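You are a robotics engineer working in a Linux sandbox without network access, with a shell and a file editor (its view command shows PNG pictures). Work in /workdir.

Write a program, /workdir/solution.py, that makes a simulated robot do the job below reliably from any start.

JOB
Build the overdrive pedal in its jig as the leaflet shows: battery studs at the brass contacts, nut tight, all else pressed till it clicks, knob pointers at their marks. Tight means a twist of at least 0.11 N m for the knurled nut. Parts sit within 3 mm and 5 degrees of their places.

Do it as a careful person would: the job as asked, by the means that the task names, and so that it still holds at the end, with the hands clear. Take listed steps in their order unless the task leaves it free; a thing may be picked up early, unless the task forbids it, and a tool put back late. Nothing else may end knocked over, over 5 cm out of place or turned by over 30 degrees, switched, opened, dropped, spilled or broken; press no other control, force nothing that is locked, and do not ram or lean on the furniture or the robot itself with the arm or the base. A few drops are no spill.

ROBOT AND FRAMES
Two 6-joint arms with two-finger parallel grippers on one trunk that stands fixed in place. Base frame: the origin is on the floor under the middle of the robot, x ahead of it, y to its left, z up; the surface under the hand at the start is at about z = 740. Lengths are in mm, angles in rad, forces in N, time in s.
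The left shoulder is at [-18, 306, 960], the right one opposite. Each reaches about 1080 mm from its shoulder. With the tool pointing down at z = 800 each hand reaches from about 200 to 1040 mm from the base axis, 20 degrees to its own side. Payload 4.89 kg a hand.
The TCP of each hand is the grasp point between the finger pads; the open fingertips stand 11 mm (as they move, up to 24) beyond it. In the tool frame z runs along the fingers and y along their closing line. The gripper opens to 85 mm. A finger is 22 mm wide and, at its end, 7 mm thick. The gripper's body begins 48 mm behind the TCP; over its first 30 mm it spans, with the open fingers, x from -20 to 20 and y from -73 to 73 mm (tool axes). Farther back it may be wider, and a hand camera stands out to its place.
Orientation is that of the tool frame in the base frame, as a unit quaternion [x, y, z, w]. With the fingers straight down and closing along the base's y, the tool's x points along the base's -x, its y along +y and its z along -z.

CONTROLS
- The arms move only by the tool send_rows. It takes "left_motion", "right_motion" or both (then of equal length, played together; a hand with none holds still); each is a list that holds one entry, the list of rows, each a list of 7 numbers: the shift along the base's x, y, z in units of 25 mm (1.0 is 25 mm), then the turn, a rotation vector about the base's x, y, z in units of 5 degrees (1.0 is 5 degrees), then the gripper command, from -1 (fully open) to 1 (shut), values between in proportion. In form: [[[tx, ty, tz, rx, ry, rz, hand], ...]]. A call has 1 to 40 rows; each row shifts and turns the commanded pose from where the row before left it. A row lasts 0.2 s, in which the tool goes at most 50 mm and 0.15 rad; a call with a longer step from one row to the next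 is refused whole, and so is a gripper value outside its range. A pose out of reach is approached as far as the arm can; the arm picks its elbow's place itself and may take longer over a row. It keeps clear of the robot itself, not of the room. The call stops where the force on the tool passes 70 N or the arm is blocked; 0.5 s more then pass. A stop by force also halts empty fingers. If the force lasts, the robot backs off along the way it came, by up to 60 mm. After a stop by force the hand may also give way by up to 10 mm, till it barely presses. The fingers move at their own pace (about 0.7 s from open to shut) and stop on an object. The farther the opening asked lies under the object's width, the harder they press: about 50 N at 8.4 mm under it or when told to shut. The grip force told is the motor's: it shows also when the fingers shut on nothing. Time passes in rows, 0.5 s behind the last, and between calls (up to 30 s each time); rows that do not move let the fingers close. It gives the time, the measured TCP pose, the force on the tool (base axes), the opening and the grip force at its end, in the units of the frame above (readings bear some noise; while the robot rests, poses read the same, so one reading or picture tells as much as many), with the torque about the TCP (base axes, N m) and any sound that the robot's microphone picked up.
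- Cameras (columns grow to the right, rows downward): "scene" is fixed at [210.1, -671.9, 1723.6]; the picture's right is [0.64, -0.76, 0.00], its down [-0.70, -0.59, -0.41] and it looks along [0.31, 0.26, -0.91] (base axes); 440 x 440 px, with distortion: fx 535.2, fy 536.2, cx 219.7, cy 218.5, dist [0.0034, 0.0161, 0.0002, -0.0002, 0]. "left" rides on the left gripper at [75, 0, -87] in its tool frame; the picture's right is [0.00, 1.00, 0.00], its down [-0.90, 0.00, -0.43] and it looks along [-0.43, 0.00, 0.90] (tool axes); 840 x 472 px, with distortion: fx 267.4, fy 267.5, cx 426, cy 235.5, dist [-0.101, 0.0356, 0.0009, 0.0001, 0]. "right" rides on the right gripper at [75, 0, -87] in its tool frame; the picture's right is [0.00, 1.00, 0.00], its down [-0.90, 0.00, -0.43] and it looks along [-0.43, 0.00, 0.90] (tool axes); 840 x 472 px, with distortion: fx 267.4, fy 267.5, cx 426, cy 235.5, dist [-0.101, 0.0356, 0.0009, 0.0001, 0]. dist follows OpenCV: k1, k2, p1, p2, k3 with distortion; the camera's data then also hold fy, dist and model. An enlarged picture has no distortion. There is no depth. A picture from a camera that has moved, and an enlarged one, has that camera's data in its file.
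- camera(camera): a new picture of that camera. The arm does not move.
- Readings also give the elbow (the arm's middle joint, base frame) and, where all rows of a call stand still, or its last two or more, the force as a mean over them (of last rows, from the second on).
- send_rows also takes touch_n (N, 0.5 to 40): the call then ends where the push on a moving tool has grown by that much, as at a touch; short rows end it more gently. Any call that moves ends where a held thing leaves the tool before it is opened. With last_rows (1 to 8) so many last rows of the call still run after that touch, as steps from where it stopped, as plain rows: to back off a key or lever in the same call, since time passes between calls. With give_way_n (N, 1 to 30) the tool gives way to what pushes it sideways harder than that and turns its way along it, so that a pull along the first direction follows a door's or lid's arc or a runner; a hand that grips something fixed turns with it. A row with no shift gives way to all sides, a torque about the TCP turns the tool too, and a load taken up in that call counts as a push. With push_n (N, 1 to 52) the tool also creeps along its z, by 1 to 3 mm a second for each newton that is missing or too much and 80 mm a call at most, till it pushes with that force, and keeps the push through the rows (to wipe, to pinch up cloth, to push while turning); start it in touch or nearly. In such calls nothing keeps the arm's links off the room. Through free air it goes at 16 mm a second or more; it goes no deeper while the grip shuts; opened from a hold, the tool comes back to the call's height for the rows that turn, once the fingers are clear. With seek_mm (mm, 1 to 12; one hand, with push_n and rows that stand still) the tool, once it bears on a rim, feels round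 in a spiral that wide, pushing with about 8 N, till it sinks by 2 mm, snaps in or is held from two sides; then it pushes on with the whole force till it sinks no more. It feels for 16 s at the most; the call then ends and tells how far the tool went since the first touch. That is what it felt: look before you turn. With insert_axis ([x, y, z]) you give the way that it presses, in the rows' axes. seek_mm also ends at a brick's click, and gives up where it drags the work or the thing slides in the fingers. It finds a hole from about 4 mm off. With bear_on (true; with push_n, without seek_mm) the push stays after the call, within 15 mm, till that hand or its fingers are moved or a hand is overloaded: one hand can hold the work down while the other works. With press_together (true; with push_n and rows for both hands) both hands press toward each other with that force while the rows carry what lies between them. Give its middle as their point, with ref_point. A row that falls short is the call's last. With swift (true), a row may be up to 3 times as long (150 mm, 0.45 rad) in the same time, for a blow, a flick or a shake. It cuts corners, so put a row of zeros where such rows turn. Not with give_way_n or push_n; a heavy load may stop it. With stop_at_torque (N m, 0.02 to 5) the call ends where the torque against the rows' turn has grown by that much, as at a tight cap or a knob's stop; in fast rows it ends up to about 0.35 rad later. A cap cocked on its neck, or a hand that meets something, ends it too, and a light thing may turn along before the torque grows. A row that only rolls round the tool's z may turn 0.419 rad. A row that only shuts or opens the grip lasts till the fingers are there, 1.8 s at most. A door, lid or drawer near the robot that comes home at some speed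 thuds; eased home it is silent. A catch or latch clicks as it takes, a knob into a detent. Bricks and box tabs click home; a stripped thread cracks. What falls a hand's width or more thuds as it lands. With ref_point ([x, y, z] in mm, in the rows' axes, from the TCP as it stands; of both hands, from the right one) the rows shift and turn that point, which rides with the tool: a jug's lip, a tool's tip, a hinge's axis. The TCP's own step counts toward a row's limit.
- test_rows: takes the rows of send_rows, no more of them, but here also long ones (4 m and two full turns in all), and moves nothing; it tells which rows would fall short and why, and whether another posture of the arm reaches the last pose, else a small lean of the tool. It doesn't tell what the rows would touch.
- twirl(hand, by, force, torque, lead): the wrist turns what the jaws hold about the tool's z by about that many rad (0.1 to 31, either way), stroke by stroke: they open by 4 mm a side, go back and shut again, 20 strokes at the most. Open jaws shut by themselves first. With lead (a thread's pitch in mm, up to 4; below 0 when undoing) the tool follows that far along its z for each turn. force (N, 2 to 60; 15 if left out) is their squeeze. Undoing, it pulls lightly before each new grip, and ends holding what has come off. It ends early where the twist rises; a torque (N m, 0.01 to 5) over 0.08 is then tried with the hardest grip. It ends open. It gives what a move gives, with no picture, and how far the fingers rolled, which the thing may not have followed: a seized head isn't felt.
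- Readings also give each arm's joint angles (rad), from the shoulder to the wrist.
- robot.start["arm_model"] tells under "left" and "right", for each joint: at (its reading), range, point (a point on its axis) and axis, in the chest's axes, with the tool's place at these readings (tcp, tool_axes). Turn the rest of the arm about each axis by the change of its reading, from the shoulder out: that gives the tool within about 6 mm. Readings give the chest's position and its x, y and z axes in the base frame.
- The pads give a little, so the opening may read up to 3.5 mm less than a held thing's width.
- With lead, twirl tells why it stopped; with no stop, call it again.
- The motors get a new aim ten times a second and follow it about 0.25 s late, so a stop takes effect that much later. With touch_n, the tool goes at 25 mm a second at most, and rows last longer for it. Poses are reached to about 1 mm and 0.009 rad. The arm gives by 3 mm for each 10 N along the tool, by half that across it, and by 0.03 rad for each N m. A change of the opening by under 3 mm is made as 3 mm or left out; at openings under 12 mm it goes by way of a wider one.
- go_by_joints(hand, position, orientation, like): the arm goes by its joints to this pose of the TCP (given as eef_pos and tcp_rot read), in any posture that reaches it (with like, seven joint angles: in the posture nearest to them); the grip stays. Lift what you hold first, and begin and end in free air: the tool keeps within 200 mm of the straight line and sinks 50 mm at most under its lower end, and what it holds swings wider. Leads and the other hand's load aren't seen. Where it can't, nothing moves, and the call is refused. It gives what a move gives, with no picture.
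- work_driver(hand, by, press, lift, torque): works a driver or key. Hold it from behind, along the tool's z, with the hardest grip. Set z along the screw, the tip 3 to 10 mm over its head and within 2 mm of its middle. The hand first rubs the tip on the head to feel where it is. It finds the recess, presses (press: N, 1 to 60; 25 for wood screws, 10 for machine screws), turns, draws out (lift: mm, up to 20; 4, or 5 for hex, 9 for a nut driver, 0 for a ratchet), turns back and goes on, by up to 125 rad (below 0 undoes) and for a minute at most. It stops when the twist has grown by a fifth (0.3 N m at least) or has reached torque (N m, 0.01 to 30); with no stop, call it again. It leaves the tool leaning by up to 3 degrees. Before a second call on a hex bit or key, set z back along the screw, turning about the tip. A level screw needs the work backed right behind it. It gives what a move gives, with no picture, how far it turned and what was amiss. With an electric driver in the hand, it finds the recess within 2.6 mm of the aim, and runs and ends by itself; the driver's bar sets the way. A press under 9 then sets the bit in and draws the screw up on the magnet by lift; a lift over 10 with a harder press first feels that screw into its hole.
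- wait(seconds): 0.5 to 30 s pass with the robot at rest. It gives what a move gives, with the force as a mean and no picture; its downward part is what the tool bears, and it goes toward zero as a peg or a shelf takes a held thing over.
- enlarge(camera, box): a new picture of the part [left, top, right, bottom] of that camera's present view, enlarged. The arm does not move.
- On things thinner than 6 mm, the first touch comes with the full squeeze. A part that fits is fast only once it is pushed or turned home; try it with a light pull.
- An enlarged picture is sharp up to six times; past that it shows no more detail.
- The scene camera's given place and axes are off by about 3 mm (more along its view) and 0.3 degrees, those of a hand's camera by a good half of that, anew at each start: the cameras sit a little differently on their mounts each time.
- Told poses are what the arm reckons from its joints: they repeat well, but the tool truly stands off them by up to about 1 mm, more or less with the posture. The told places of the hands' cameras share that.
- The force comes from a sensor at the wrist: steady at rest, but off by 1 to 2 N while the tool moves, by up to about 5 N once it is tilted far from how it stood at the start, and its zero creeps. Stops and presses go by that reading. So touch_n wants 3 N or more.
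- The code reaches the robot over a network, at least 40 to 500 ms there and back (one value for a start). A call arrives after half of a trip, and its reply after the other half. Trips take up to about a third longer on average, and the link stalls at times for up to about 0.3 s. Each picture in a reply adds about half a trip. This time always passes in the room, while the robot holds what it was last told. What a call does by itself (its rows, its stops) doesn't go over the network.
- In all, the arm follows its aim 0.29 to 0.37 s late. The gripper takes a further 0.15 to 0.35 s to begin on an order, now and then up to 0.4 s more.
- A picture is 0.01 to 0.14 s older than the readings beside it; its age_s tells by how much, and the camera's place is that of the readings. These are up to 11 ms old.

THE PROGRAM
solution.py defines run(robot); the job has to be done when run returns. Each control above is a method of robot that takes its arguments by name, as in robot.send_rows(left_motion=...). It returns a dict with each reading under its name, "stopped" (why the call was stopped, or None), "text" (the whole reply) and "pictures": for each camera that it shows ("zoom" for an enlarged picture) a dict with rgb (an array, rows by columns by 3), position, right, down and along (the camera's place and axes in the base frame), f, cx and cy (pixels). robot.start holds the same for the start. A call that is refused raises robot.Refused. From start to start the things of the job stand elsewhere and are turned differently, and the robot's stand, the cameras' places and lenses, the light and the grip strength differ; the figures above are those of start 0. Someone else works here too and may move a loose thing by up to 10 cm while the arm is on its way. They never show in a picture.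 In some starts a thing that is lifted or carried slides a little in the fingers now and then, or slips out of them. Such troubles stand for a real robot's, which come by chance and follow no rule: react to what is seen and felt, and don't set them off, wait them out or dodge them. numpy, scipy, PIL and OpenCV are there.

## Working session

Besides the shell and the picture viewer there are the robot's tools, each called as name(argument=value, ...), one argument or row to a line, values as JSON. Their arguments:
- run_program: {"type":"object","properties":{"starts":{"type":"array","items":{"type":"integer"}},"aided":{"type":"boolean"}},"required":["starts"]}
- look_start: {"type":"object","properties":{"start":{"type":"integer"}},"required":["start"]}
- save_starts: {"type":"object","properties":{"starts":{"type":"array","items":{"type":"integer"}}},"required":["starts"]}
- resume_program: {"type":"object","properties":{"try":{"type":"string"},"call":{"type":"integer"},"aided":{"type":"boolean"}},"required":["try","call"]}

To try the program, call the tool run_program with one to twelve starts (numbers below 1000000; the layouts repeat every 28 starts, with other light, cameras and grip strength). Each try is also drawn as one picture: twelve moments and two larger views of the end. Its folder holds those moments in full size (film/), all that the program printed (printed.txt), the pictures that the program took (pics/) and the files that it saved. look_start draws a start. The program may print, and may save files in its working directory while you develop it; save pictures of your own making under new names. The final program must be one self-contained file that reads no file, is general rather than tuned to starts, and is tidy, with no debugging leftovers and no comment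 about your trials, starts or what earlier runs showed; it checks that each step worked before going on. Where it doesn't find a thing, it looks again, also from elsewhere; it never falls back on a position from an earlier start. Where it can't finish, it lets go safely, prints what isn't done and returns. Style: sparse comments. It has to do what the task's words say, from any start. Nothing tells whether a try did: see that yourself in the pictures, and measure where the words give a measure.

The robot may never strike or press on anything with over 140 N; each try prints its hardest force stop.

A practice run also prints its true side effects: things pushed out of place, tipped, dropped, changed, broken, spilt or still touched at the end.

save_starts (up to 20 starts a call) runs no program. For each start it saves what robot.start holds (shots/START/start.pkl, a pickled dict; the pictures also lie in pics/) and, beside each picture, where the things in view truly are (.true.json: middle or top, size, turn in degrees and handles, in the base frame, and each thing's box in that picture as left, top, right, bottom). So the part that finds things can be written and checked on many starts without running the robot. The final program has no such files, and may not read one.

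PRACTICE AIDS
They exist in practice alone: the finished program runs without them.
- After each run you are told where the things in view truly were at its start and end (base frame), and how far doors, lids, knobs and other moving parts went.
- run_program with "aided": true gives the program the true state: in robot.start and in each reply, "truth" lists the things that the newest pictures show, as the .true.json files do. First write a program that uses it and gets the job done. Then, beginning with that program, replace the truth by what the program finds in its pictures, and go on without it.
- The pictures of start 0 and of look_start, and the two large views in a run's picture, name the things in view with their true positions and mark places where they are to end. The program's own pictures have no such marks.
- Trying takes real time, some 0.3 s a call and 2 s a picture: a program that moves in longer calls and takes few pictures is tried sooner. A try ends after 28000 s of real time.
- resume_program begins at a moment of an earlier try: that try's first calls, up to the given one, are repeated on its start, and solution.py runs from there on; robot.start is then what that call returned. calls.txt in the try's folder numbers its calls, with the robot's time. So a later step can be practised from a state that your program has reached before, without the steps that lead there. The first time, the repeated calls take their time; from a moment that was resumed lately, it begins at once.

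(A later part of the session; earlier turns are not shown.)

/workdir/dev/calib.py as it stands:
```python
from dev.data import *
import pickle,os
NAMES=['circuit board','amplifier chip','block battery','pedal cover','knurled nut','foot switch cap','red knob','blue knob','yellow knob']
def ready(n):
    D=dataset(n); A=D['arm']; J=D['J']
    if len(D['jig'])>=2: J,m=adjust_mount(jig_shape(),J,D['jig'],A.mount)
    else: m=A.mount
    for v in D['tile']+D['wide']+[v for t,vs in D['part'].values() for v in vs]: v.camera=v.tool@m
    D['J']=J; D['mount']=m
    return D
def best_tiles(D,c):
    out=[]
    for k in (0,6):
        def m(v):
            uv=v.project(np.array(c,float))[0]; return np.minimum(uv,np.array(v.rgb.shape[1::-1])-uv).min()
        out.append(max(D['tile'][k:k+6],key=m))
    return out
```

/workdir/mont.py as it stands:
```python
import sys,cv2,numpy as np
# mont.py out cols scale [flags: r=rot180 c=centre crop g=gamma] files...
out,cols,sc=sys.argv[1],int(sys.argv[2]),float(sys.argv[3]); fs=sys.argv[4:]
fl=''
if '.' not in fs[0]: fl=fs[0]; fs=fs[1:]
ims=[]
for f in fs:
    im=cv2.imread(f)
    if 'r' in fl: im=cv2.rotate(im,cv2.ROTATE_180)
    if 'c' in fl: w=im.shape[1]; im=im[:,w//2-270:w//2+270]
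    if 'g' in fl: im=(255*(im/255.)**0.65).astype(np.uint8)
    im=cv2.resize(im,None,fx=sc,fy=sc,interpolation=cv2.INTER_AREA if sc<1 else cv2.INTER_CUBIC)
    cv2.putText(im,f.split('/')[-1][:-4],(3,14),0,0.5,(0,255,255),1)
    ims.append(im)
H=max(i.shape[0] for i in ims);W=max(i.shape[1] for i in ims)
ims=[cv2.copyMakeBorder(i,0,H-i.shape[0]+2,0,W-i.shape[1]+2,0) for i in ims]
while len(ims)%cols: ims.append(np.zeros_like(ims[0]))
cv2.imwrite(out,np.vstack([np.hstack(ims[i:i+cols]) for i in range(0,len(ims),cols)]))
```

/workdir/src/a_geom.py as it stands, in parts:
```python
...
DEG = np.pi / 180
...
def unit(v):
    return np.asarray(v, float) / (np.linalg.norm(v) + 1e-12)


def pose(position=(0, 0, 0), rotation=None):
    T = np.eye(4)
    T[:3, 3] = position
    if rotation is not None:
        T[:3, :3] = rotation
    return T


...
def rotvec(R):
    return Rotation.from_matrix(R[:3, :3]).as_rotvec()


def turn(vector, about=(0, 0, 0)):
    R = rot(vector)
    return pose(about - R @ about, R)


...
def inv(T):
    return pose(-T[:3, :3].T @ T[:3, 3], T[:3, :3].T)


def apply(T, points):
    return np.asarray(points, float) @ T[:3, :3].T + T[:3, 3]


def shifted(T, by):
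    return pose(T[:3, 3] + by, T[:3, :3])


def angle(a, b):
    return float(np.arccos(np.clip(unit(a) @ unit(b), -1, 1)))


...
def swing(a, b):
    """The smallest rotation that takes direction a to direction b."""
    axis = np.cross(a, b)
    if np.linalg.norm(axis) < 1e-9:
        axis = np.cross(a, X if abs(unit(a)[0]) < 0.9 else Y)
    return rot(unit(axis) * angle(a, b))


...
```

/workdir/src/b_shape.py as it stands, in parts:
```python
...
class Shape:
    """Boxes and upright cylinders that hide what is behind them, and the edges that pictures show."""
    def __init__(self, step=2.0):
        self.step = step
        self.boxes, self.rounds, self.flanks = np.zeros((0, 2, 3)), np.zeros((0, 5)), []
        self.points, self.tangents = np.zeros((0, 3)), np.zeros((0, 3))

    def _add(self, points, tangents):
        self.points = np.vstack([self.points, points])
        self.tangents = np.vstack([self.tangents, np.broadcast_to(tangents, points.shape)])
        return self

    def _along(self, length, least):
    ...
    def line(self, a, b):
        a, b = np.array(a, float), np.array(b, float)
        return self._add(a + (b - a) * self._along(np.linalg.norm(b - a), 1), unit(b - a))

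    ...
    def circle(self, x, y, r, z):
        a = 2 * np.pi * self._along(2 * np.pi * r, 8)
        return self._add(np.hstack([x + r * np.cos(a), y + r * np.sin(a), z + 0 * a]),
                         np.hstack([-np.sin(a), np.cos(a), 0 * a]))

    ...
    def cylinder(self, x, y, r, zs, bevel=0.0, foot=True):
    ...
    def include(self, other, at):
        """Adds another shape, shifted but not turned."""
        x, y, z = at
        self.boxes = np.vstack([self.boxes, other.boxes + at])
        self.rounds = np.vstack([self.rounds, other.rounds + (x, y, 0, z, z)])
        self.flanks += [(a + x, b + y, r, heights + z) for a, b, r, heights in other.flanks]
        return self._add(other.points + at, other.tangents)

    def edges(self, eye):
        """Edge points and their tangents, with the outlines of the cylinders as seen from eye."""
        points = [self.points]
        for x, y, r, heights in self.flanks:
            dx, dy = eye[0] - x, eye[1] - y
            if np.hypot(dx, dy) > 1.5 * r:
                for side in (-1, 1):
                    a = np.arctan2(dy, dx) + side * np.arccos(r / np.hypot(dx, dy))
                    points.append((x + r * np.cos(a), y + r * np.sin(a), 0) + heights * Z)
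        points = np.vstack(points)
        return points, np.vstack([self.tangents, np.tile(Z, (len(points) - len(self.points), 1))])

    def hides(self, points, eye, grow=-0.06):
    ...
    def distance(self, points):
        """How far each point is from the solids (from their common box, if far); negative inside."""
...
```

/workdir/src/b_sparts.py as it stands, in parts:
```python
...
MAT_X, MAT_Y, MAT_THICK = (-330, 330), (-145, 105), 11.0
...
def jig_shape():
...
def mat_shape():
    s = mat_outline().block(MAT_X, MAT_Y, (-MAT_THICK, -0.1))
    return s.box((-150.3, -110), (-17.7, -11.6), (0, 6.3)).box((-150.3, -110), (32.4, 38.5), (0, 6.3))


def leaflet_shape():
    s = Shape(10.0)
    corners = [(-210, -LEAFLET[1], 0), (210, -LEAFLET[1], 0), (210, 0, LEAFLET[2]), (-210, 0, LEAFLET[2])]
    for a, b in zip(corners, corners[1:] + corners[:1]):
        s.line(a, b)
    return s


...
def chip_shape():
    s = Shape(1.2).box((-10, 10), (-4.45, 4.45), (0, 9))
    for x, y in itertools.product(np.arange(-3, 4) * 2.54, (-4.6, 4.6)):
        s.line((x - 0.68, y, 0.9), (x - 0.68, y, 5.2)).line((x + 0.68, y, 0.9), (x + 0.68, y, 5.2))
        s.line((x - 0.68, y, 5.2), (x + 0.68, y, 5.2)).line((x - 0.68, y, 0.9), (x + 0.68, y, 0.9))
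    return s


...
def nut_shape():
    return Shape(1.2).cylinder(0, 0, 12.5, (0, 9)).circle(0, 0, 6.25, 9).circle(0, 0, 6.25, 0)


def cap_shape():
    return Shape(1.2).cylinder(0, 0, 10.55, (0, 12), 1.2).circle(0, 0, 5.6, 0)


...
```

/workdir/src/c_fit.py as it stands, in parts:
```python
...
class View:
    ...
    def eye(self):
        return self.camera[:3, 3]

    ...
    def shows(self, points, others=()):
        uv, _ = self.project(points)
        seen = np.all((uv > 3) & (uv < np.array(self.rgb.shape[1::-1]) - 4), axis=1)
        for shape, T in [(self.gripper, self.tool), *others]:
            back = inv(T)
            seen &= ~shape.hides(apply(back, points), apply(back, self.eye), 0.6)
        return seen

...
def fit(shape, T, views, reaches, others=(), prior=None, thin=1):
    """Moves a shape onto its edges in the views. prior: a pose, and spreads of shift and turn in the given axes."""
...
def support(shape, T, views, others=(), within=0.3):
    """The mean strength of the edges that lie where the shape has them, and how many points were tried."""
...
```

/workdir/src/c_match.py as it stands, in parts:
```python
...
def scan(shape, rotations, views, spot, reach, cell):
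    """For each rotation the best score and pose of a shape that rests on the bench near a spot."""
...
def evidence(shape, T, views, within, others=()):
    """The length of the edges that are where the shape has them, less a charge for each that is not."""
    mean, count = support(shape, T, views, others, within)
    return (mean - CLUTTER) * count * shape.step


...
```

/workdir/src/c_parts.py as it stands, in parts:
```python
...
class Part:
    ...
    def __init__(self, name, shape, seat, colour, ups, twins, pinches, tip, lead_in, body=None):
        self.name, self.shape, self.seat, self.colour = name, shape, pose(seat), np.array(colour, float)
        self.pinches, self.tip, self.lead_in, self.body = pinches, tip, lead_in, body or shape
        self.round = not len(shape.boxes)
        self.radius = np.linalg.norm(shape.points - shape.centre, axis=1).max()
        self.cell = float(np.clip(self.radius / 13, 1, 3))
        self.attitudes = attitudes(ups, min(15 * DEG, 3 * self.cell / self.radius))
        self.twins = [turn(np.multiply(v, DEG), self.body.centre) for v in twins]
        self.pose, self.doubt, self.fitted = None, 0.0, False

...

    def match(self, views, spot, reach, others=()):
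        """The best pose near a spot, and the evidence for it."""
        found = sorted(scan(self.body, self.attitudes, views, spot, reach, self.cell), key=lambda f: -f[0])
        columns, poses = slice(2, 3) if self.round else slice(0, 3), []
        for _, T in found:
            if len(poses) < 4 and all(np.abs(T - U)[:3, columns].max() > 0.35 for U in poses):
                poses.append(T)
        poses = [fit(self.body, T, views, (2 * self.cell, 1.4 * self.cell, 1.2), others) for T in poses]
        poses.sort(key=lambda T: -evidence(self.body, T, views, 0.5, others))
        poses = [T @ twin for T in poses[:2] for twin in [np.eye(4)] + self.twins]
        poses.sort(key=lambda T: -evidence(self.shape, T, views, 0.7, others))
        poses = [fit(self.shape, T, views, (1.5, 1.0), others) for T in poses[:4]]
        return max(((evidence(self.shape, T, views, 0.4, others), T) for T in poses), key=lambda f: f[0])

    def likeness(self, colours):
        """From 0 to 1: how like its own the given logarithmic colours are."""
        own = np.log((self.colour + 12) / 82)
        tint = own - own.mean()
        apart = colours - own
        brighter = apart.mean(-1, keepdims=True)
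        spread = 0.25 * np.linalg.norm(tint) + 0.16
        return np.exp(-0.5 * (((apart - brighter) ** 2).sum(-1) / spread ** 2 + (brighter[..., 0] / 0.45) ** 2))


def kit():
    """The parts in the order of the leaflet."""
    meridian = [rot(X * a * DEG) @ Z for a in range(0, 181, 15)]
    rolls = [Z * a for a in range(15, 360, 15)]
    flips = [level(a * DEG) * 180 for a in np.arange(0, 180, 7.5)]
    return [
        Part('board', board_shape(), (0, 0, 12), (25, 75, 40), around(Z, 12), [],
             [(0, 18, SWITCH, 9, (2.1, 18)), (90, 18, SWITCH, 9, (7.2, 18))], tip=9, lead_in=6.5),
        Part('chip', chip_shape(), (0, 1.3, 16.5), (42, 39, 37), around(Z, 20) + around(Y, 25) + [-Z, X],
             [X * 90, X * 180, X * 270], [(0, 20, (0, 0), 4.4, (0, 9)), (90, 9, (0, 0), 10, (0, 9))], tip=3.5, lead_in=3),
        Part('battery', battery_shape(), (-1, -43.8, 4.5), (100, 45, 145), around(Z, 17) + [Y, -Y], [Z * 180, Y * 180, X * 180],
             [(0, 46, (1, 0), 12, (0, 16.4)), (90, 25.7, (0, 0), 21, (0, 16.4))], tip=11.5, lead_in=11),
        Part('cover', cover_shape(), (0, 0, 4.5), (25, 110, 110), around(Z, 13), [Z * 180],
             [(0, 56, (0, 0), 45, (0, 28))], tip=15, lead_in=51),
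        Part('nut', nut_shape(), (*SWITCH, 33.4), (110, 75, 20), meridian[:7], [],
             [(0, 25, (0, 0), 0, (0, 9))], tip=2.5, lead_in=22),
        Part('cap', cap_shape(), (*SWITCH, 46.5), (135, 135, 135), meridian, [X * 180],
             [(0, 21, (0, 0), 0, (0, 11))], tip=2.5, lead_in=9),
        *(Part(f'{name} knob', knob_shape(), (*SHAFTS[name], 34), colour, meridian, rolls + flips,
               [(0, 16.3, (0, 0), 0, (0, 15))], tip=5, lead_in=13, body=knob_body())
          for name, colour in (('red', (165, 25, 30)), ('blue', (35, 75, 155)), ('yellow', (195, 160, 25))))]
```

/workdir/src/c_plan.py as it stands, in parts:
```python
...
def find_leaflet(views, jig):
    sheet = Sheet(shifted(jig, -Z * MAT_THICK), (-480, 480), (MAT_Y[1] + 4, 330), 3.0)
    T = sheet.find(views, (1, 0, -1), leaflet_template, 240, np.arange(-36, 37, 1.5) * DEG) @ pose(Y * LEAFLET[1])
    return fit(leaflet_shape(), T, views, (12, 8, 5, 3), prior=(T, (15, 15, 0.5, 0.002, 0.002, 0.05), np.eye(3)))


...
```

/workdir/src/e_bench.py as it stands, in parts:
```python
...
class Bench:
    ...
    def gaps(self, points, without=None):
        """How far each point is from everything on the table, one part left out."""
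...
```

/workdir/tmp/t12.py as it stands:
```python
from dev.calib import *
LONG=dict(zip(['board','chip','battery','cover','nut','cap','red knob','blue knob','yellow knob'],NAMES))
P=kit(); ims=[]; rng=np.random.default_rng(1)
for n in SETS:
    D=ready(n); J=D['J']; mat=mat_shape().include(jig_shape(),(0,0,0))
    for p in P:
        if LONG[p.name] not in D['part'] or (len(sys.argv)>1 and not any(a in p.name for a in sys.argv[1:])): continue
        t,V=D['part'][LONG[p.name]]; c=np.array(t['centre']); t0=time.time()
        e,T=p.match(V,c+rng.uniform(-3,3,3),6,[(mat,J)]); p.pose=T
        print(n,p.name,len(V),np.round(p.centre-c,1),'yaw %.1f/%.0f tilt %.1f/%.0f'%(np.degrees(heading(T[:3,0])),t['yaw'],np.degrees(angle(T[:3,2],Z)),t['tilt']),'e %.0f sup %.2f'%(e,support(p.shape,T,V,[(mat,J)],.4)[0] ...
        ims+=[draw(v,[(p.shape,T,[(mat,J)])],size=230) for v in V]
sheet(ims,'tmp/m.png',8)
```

View /workdir/tmp/m.png

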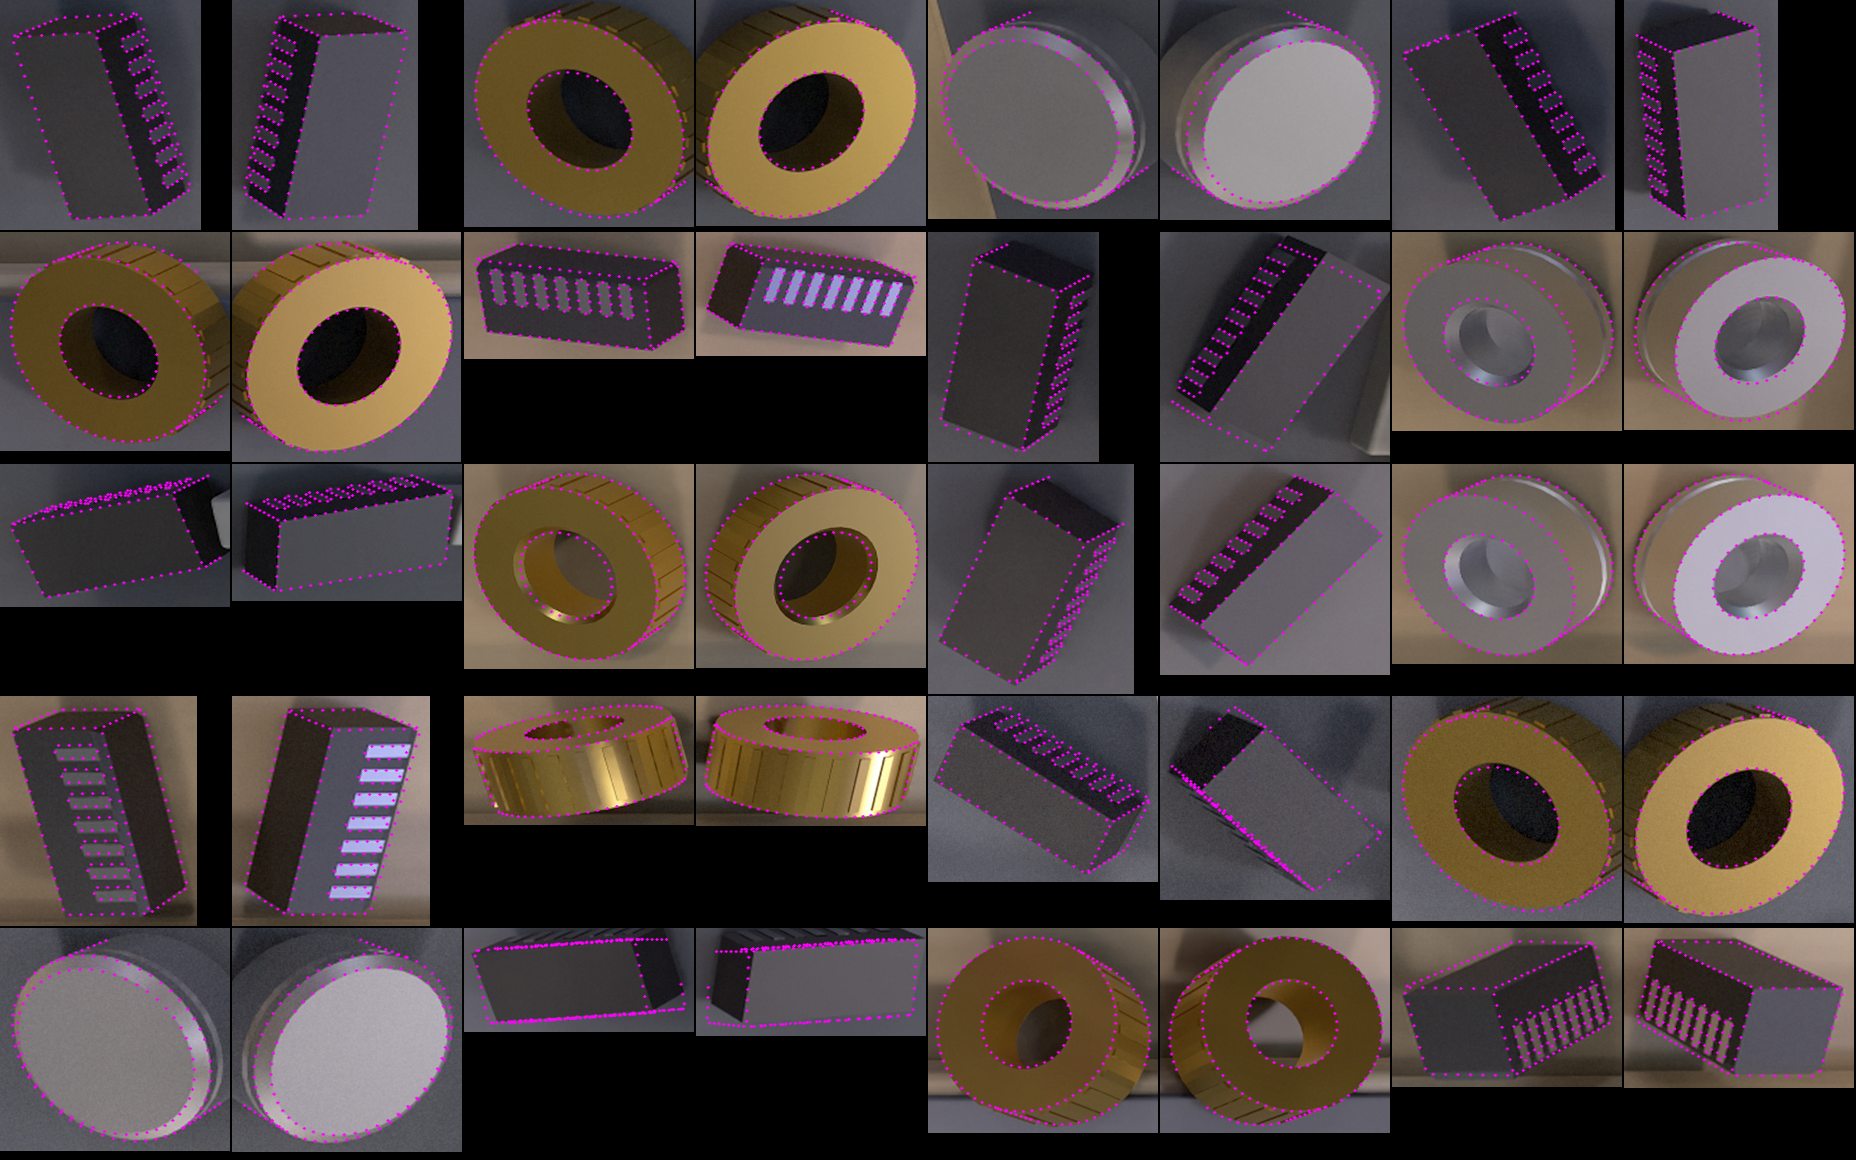

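```bash
cd /workdir
python3 - <<'EOF'
s=open('src/b_shape.py').read()
s=s.replace('''        self.step = step
        self.boxes''','''        self.step, self.face = step, np.zeros(3)
        self.boxes''')
s=s.replace('''        self.points, self.tangents = np.zeros((0, 3)), np.zeros((0, 3))

    def _add(self, points, tangents):
        self.points = np.vstack([self.points, points])
        self.tangents = np.vstack([self.tangents, np.broadcast_to(tangents, points.shape)])
        return self
''','''        self.points, self.tangents, self.faces = np.zeros((3, 0, 3))

    def _add(self, points, tangents, faces=None):
        self.points = np.vstack([self.points, points])
        self.tangents = np.vstack([self.tangents, np.broadcast_to(tangents, points.shape)])
        self.faces = np.vstack([self.faces, np.broadcast_to(self.face if faces is None else faces, points.shape)])
        return self

    def on(self, face):
        """What is added next is drawn on a face that looks this way, and is not seen at a grazing angle."""
        self.face = np.array(face, float)
        return self
''')
s=s.replace("return self._add(other.points + at, other.tangents)","return self._add(other.points + at, other.tangents, other.faces)")
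s=s.replace('''        points = [self.points]
''','''        shown = self.faces @ unit(eye - self.points[0]) >= 0.25 * self.faces.any(axis=1)
        points = [self.points[shown]]
''').replace("np.vstack([self.tangents, np.tile(Z, (len(points) - len(self.points), 1))])","np.vstack([self.tangents[shown], np.tile(Z, (len(points) - shown.sum(), 1))])")
open('src/b_shape.py','w').write(s)
s=open('src/b_sparts.py').read()
s=s.replace('''        s.line((x - 0.68, y, 0.9), (x - 0.68, y, 5.2))''','''        s.on(unit(Y * y)).line((x - 0.68, y, 0.9), (x - 0.68, y, 5.2))''')
s=s.replace("return Shape(1.2).cylinder(0, 0, 12.5, (0, 9)).circle(0, 0, 6.25, 9).circle(0, 0, 6.25, 0)","return Shape(1.2).cylinder(0, 0, 12.5, (0, 9)).circle(0, 0, 6.25, 9).circle(0, 0, 7.3, 0)")
s=s.replace("return Shape(1.2).cylinder(0, 0, 10.55, (0, 12), 1.2).circle(0, 0, 5.6, 0)","return Shape(1.2).cylinder(0, 0, 10.55, (0, 12), 1.2).circle(0, 0, 5.6, 0)")
open('src/b_sparts.py','w').write(s)
s=open('src/c_fit.py').read()
s=s.replace('''        for shape, T in [(self.gripper, self.tool), *others]:
            back = inv(T)
            seen &= ~shape.hides(apply(back, points), apply(back, self.eye), 0.6)
''','''        points = points + 0.012 * (self.eye - points)
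        for shape, T in [(self.gripper, self.tool), *others]:
            back = inv(T)
            seen &= ~shape.hides(apply(back, points), apply(back, self.eye), 0.5)
''')
open('src/c_fit.py','w').write(s)
s=open('src/c_plan.py').read()
s=s.replace('''    return fit(leaflet_shape(), T, views,''','''    shape = leaflet_shape()
    T = max((T @ pose(X * x) for x in range(-150, 151, 5)), key=lambda U: support(shape, U, views, within=3.5)[0])
    return fit(shape, T, views,''')
open('src/c_plan.py','w').write(s)
s=open('src/c_parts.py').read()
a=s.index('    def match('); b=s.index('    def likeness')
s=s[:a]+'''    def rest(self, T):
        """Which of its directions points up once it lies flat, from a pose near that."""
        up = T[2, :3]
        rests = [Z, -Z] + ([unit(up * (1, 1, 0))] if self.round else [X, -X, Y, -Y])
        return max(rests, key=lambda rest: rest @ up)

'''+s[b:]
s=s.replace("[turn(np.multiply(v, DEG), self.body.centre) for v in twins]","[np.eye(4)] + [turn(v * DEG, self.body.centre) for v in twins]")
s=s.replace("meridian[:7], [],","meridian[:7], [X * 180],")
open('src/c_parts.py','w').write(s)
EOF
cat > src/f_find.py <<'EOF'
# ---------------------------------------------------------------- finding things

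class Scout(Bench):
    """Finds the jig, the leaflet and the loose parts."""

    def surroundings(self, without=None):
        loose = [(p.shape, p.pose) for p in self.parts if p is not without and p.pose is not None and not p.fitted]
        return [(self.mat, self.jig), (self.built, self.jig)] + loose

    def alight(self, part, T, views, others, reaches):
        """Fits a part, which lies flat unless there is something for it to lean on."""
        T = fit(part.shape, T, views, reaches, others)
        tilt = rotvec(swing(T[:3, :3] @ part.rest(T), Z))
        lying = turn(tilt, apply(T, part.shape.centre)) @ T
        points = apply(lying, part.shape.points)
        x, y, _ = apply(inv(self.jig), points).T
        outside = np.maximum(np.abs(x) - MAT_X[1], np.abs(y - np.mean(MAT_Y)) - np.ptp(MAT_Y) / 2)
        floor = self.jig[2, 3] - MAT_THICK * (outside.mean() > 0)
        landed = shifted(lying, Z * (floor - points[:, 2].min()))
        raised = apply(landed, part.shape.points) * (1, 1, 0) + Z * (floor + 4)
        if outside.min() > 2 or outside.max() < -2:
            if all(shape.distance(apply(inv(U), raised)).min() > 2.5 for shape, U in others):
                return fit(part.shape, landed, views, reaches, others, (landed, (9, 9, 0.3, 0.002, 0.002, 0.4), np.eye(3)))
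        if np.linalg.norm(tilt) * part.radius < 2.2:
            return fit(part.shape, lying, views, reaches, others, (lying, (9, 9, 2, 0.002, 0.002, 0.4), np.eye(3)))
        return T

    def match(self, part, views, spot, reach):
        """The best pose of a part near a spot, with the evidence for it."""
        others = [(shape, T) for shape, T in self.surroundings(part)
                  if shape.distance(apply(inv(T), [spot]))[0] < part.radius + reach + 50]
        found = sorted(scan(part.body, part.attitudes, views, spot, reach, part.cell), key=lambda f: -f[0])
        columns, poses = slice(2, 3) if part.round else slice(0, 3), []
        for _, T in found:
            if len(poses) < 4 and all(np.abs(T - U)[:3, columns].max() > 0.35 for U in poses):
                poses.append(T)
        poses = [fit(part.body, T, views, (2 * part.cell, 1.4 * part.cell, 1.2), others) for T in poses]
        poses.sort(key=lambda T: -evidence(part.body, T, views, 0.5, others))
        poses = [T @ twin for T in poses[:3] for twin in part.twins]
        poses.sort(key=lambda T: -evidence(part.shape, T, views, 0.7, others))
        poses = [self.alight(part, T, views, others, (2.2, 1.4, 0.9)) for T in poses[:6]]
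        scores = [evidence(part.shape, T, views, 0.35, others) for T in poses]
        scores = [s * (1 if abs(self.gaps(apply(T, part.shape.points), part).min()) < 5 else 0.3) for s, T in zip(scores, poses)]
        return max(scores), poses[np.argmax(scores)]


EOF
python3 build.py
python3 - <<'EOF'
s=open('tmp/t12.py').read()
s=s.replace("mat=mat_shape().include(jig_shape(),(0,0,0))","mat=mat_shape().include(jig_shape(),(0,0,0)); B=scout(D); t=D['truth'].get('pedal leaflet'); t and print(n,'leaflet',np.round(B.leaflet[:2,3]-t['centre'][:2]),end='; ')").replace("p.match(V,c+rng.uniform(-3,3,3),6,[(mat,J)])","B.match(p,V,c+rng.uniform(-3,3,3),6)")
open('tmp/t12.py','w').write(s)
open('dev/calib.py','a').write('''def scout(D):
    B=Scout(D['arm'].robot); B.jig=D['J']; B.leaflet=find_leaflet(D['wide'],B.jig); return B
''')
EOF
./py tmp/t12.py chip nut knob
```

```text
0 leaflet [2. 0.]; 0 chip 2 [-0.7 -0.2  1. ] yaw 3.2/-177 tilt 0.0/0 e 169 sup 0.65 0.4s
0 nut 2 [-0.6  0.2  0.5] yaw 8.6/-180 tilt 0.0/0 e 173 sup 0.73 0.3s
0 blue knob 2 [-0.3 -0.4  0.1] yaw 94.4/94 tilt 90.0/90 e 97 sup 0.64 0.6s
2 leaflet [1. 3.]; 2 chip 2 [-0.7  0.8  0.6] yaw -163.0/-163 tilt 0.0/0 e 164 sup 0.64 0.5s
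2 nut 2 [-0.4  0.6  0.7] yaw 79.9/-170 tilt 0.0/0 e 177 sup 0.74 0.3s
4 leaflet [4. 2.]; 4 chip 2 [ 0.2 -0.   0.4] yaw 127.9/-52 tilt 90.0/90 e 221 sup 0.78 0.4s
4 red knob 2 [ 0.6 -0.6  0.7] yaw -88.6/-88 tilt 0.0/0 e 101 sup 0.66 0.6s
4 blue knob 2 [-0.  -0.6  0.3] yaw 43.3/141 tilt 180.0/180 e 104 sup 0.69 0.6s
4 yellow knob 2 [-0.  -0.6  0.8] yaw 161.7/163 tilt 0.0/0 e 126 sup 0.69 0.6s
8 leaflet [5. 1.]; 8 chip 2 [1.1 0.3 0.1] yaw 153.9/155 tilt 0.0/0 e 130 sup 0.58 0.5s
8 red knob 2 [ 0.8 -0.   0.2] yaw 92.7/94 tilt 0.0/0 e 124 sup 0.68 0.6s
8 blue knob 2 [ 1.4  0.1 -0. ] yaw -112.2/-112 tilt 0.0/0 e 102 sup 0.63 0.6s
8 yellow knob 2 [1.2 0.2 0.2] yaw -51.3/-53 tilt 0.0/0 e 120 sup 0.70 0.6s
9 leaflet [ 4. -2.]; 9 chip 2 [-0.1  1.2  0.7] yaw -79.9/-80 tilt 0.0/0 e 129 sup 0.65 0.5s
9 nut 2 [0.2 0.7 0.5] yaw 129.6/-81 tilt 180.0/180 e 183 sup 0.73 0.3s
11 leaflet [-1.  3.]; 11 chip 2 [-0.2  1.2  0.5] yaw 8.8/9 tilt 0.0/0 e 176 sup 0.67 0.4s
12 leaflet [12.  2.]; 12 chip 2 [-0.1  0.3  0.3] yaw 0.7/-179 tilt 90.0/90 e 182 sup 0.70 0.4s
12 nut 2 [0.2 0.5 0.2] yaw 93.0/-87 tilt 90.0/90 e 138 sup 0.68 0.3s
12 yellow knob 2 [0.3 0.1 0.2] yaw -118.7/-118 tilt 0.0/0 e 120 sup 0.70 0.6s
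14 leaflet [1. 1.]; 14 chip 2 [-1.2  0.4  0.8] yaw 52.8/-127 tilt 0.0/0 e 110 sup 0.57 0.5s
14 nut 2 [-0.9  0.8  0.8] yaw -17.5/74 tilt 0.0/0 e 136 sup 0.63 0.3s
14 red knob 2 [-0.6  0.5  0.6] yaw -79.0/-79 tilt 0.0/0 e 95 sup 0.61 0.6s
14 yellow knob 2 [-1.   0.2  0.1] yaw 2.4/2 tilt 90.0/90 e 100 sup 0.66 0.6s
16 leaflet [ 4. -0.]; 16 chip 2 [0.5 0.2 0.8] yaw 94.0/94 tilt 0.0/0 e 133 sup 0.66 0.4s
16 nut 2 [ 0.1 -0.   0.4] yaw 97.6/114 tilt 31.6/32 e 160 sup 0.68 0.2s
19 leaflet [4. 1.]; 19 chip 2 [ 0.3 -0.9 -0.3] yaw -102.4/36 tilt 90.0/90 e 180 sup 0.69 0.4s
19 red knob 2 [ 0.8 -0.6  0. ] yaw -72.3/-72 tilt 0.0/0 e 104 sup 0.67 0.6s
```

View /workdir/tmp/m.png

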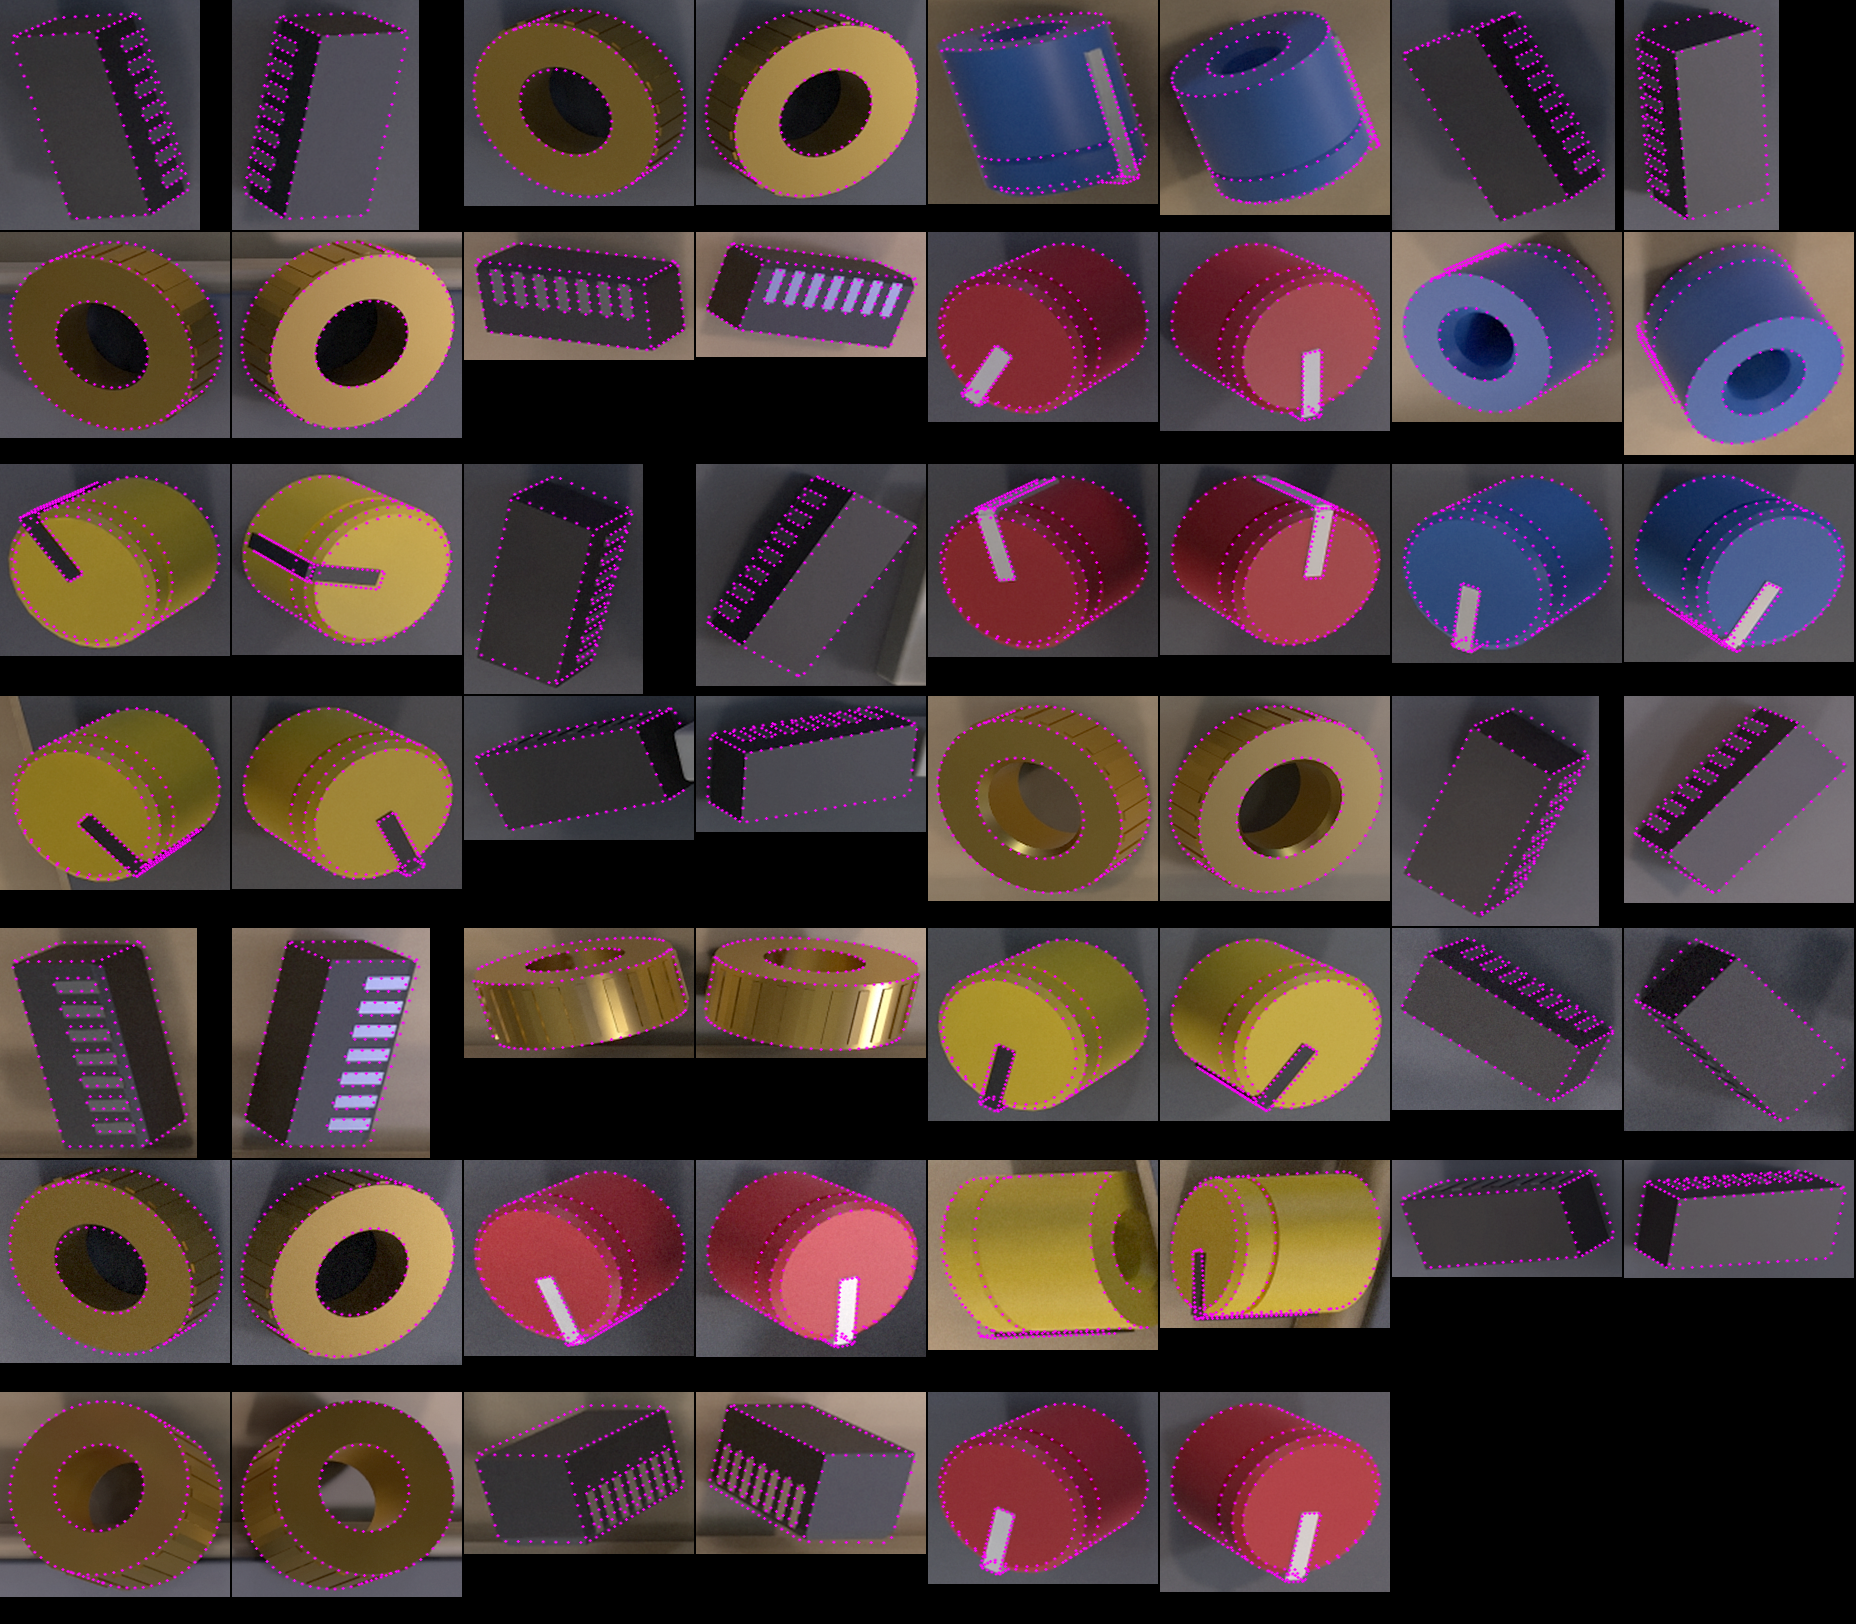

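```bash
cd /workdir
grep -h -A14 "===== amplifier chip" runs/009_start23/printed.txt | cut -c1-420; grep -h "stop\|heard" runs/01[0-3]*/printed.txt | cut -c1-330 | head -14; ls runs; head -c 900 runs/009_start23/calls.txt
```

```text
===== amplifier chip 34.1
seen [ 378.22 -501.49  751.03] yaw -111.6 tilt 0.1 (0.7579537065844286, 153)
grip  [t 39.9 F [0.0, -0.2, -0.6] w 20.1 ff 52.7]
held shift [-0.43  0.87  0.07] yaw -0.1 tilt 0.7 (0.315982957144047, 119)
jig shift [ 0.1   0.63 -0.15] yaw 0.3 tilt 0.0 (0.48381842656211316, 353)
hover [-0.23 -0.37  8.  ] yaw -0.1 tilt 0.2
touch [-0.65  0.09  2.61] yaw -0.1 tilt 0.3 stopped in row 3 (right hand): the force on the tool changed by as much as was asked; the commanded pose now lies on the row's line, as far along as the tool got [t 44.4 F [0.3, -0.6, 3.1] w 20.1 ff 52.2]
push 15 [-0.39  0.44  2.21] yaw -0.1 tilt 0.2  [t 46.1 F [-2.3, -0.1, 14.0] w 20.1 ff 52.7]
push 45 [ 0.01  0.14 -1.49] yaw -0.1 tilt 0.2 heard: snap, snap [t 47.8 F [-7.5, 2.9, 40.7] w 20.1 ff 52.0]
final [-0.04  1.3  16.58] yaw -0.3 tilt 1.3 (0.6770791582077963, 47) [{'name': 'amplifier chip', 'centre': [518.0, -520.0, 773.0], 'size': [20.0, 9.0, 9.0], 'yaw': -90.0, 'tilt': 0, 'foot_top_z': [768.0, 777.0]}]
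===== block battery 51.5
seen [ 524.29 -228.08  750.79] yaw 123.4 tilt 0.2 (0.641708002255968, 138)
grip  [t 58.8 F [-0.4, -0.4, 2.6] w 45.9 ff 52.5]
held shift [ 0.15 -0.24 -0.62] yaw -0.2 tilt 0.5 (0.5639205947953397, 126)
jig shift [ 0.36 -0.17 -0.24] yaw 0.1 tilt 0.0 (0.5635925636639415, 213)
start keys ['stopped', 'text', 't', 'left_eef_pos', 'left_tcp_rot', 'left_wrist_force', 'left_mean force', 'left_moment', 'left_grip_width', 'left_finger_force', 'left_joint angles', 'left_elbow', 'right_eef_pos', 'right_tcp_rot', 'right_wrist_force', 'right_mean force', 'right_moment', 'right_grip_width', 'right_finger_force', 
touch [ 0.05  0.74 25.  ] stopped in row 3 (right hand): the force on the tool changed by as much as was asked; the commanded pose now lies on the row's line, as far along as the tool got [t 44.2 F [0.1, -0.5, 0.8] M [0.07, 0.02, 0.0] w 0.0 ff 43.0]
52 [ 0.08  1.41 23.8 ] heard: snap [t 55.8 F [-8.5, 4.5, 51.2] M [0.34, 0.64, -0.03] w 0.0 ff 41.9]
start keys ['stopped', 'text', 't', 'left_eef_pos', 'left_tcp_rot', 'left_wrist_force', 'left_mean force', 'left_moment', 'left_grip_width', 'left_finger_force', 'left_joint angles', 'left_elbow', 'right_eef_pos', 'right_tcp_rot', 'right_wrist_force', 'right_mean force', 'right_moment', 'right_grip_width', 'right_finger_force', 
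start keys ['stopped', 'text', 't', 'left_eef_pos', 'left_tcp_rot', 'left_wrist_force', 'left_mean force', 'left_moment', 'left_grip_width', 'left_finger_force', 'left_joint angles', 'left_elbow', 'right_eef_pos', 'right_tcp_rot', 'right_wrist_force', 'right_mean force', 'right_moment', 'right_grip_width', 'right_finger_force', 
  slow (array([  1.  , -17.19,  33.09]), -2.4) stopped in row 6 (right hand): the torque grew by the amount asked; the commanded pose is now the measured one [t 180.3 F [0.5, -1.0, 0.9] M [0.06, -0.06, -0.1] w 24.8 ff 53.2]
7 (array([  0.66, -17.23,  32.98]), -2.08) [0.07, 0.05, 0.05, 0.05] heard: pop [t 209.5 F [-0.2, 0.2, 5.5] M [0.0, 0.06, 0.07] w 24.5 ff 52.6]
heard: snap [t 214.3 F [0.0, 0.3, -0.3] M [-0.04, -0.01, -0.01] w 33.2 ff 0.0]
start keys ['stopped', 'text', 't', 'left_eef_pos', 'left_tcp_rot', 'left_wrist_force', 'left_mean force', 'left_moment', 'left_grip_width', 'left_finger_force', 'left_joint angles', 'left_elbow', 'right_eef_pos', 'right_tcp_rot', 'right_wrist_force', 'right_mean force', 'right_moment', 'right_grip_width', 'right_finger_force', 
  slow (array([  0.73, -16.97,  36.19]), 2.12) stopped in row 7 (right hand): the torque grew by the amount asked; the commanded pose is now the measured one [t 200.3 F [-0.2, -0.4, 0.1] M [0.0, -0.01, -0.15] w 24.8 ff 53.1]
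003_start1
004_start1
005_start7
006_start0
006_start8
007_start15
008_start7
009_start23
010_start23
011_start23
012_start23
013_start23
014_start0
014_start11
014_start12
014_start14
014_start16
014_start19
014_start2
014_start4
014_start5
014_start6
014_start8
014_start9
1 1.9 s send_rows
2 4.6 s send_rows
3 4.7 s enlarge
4 7.4 s send_rows
5 7.5 s enlarge
6 10.2 s send_rows
7 10.2 s enlarge
8 16.7 s send_rows
9 16.8 s enlarge
10 17.7 s send_rows
11 19.0 s send_rows
12 20.6 s send_rows
13 24.7 s send_rows
14 24.7 s enlarge
15 25.7 s send_rows
16 27.5 s send_rows
17 29.2 s send_rows
18 30.9 s send_rows
19 33.0 s send_rows
20 34.1 s send_rows
21 34.1 s enlarge
22 36.1 s send_rows
23 36.1 s enlarge
24 37.1 s send_rows
25 38.4 s send_rows
26 39.9 s send_rows
27 42.1 s send_rows
28 42.2 s enlarge
29 43.2 s send_rows
30 44.4 s send_rows
31 46.1 s send_rows
32 47.8 s send_rows
33 50.4 s send_rows
34 51.5 s send_rows
35 51.5 s enlarge
36 54.4 s send_rows
37 54.4 s enlarge
38 55.4 s send_rows
39 56.6 s send_rows
40 58.8 s send_rows
41 66.1 s send_rows
42 66.1 s enlarge
43 67.1 s send_rows
44 69.4 s send_rows
45 71.1 s send_rows
46 72.8 s send_rows
47 75.0 s send_r
```

```bash
cd /workdir && python3 mont.py tmp/m.png 3 1.3 c shots/23/pics/000_scene.png shots/4/pics/000_scene.png shots/12/pics/000_scene.png 2>&1 | tail -1; ls shots/4/pics; ls runs/014_start4
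```

```text
000_left.json
000_left.png
000_left.true.json
000_right.json
000_right.png
000_right.true.json
000_scene.json
000_scene.png
000_scene.true.json
calls.txt
film
film.png
pics
printed.txt
solution.py
```

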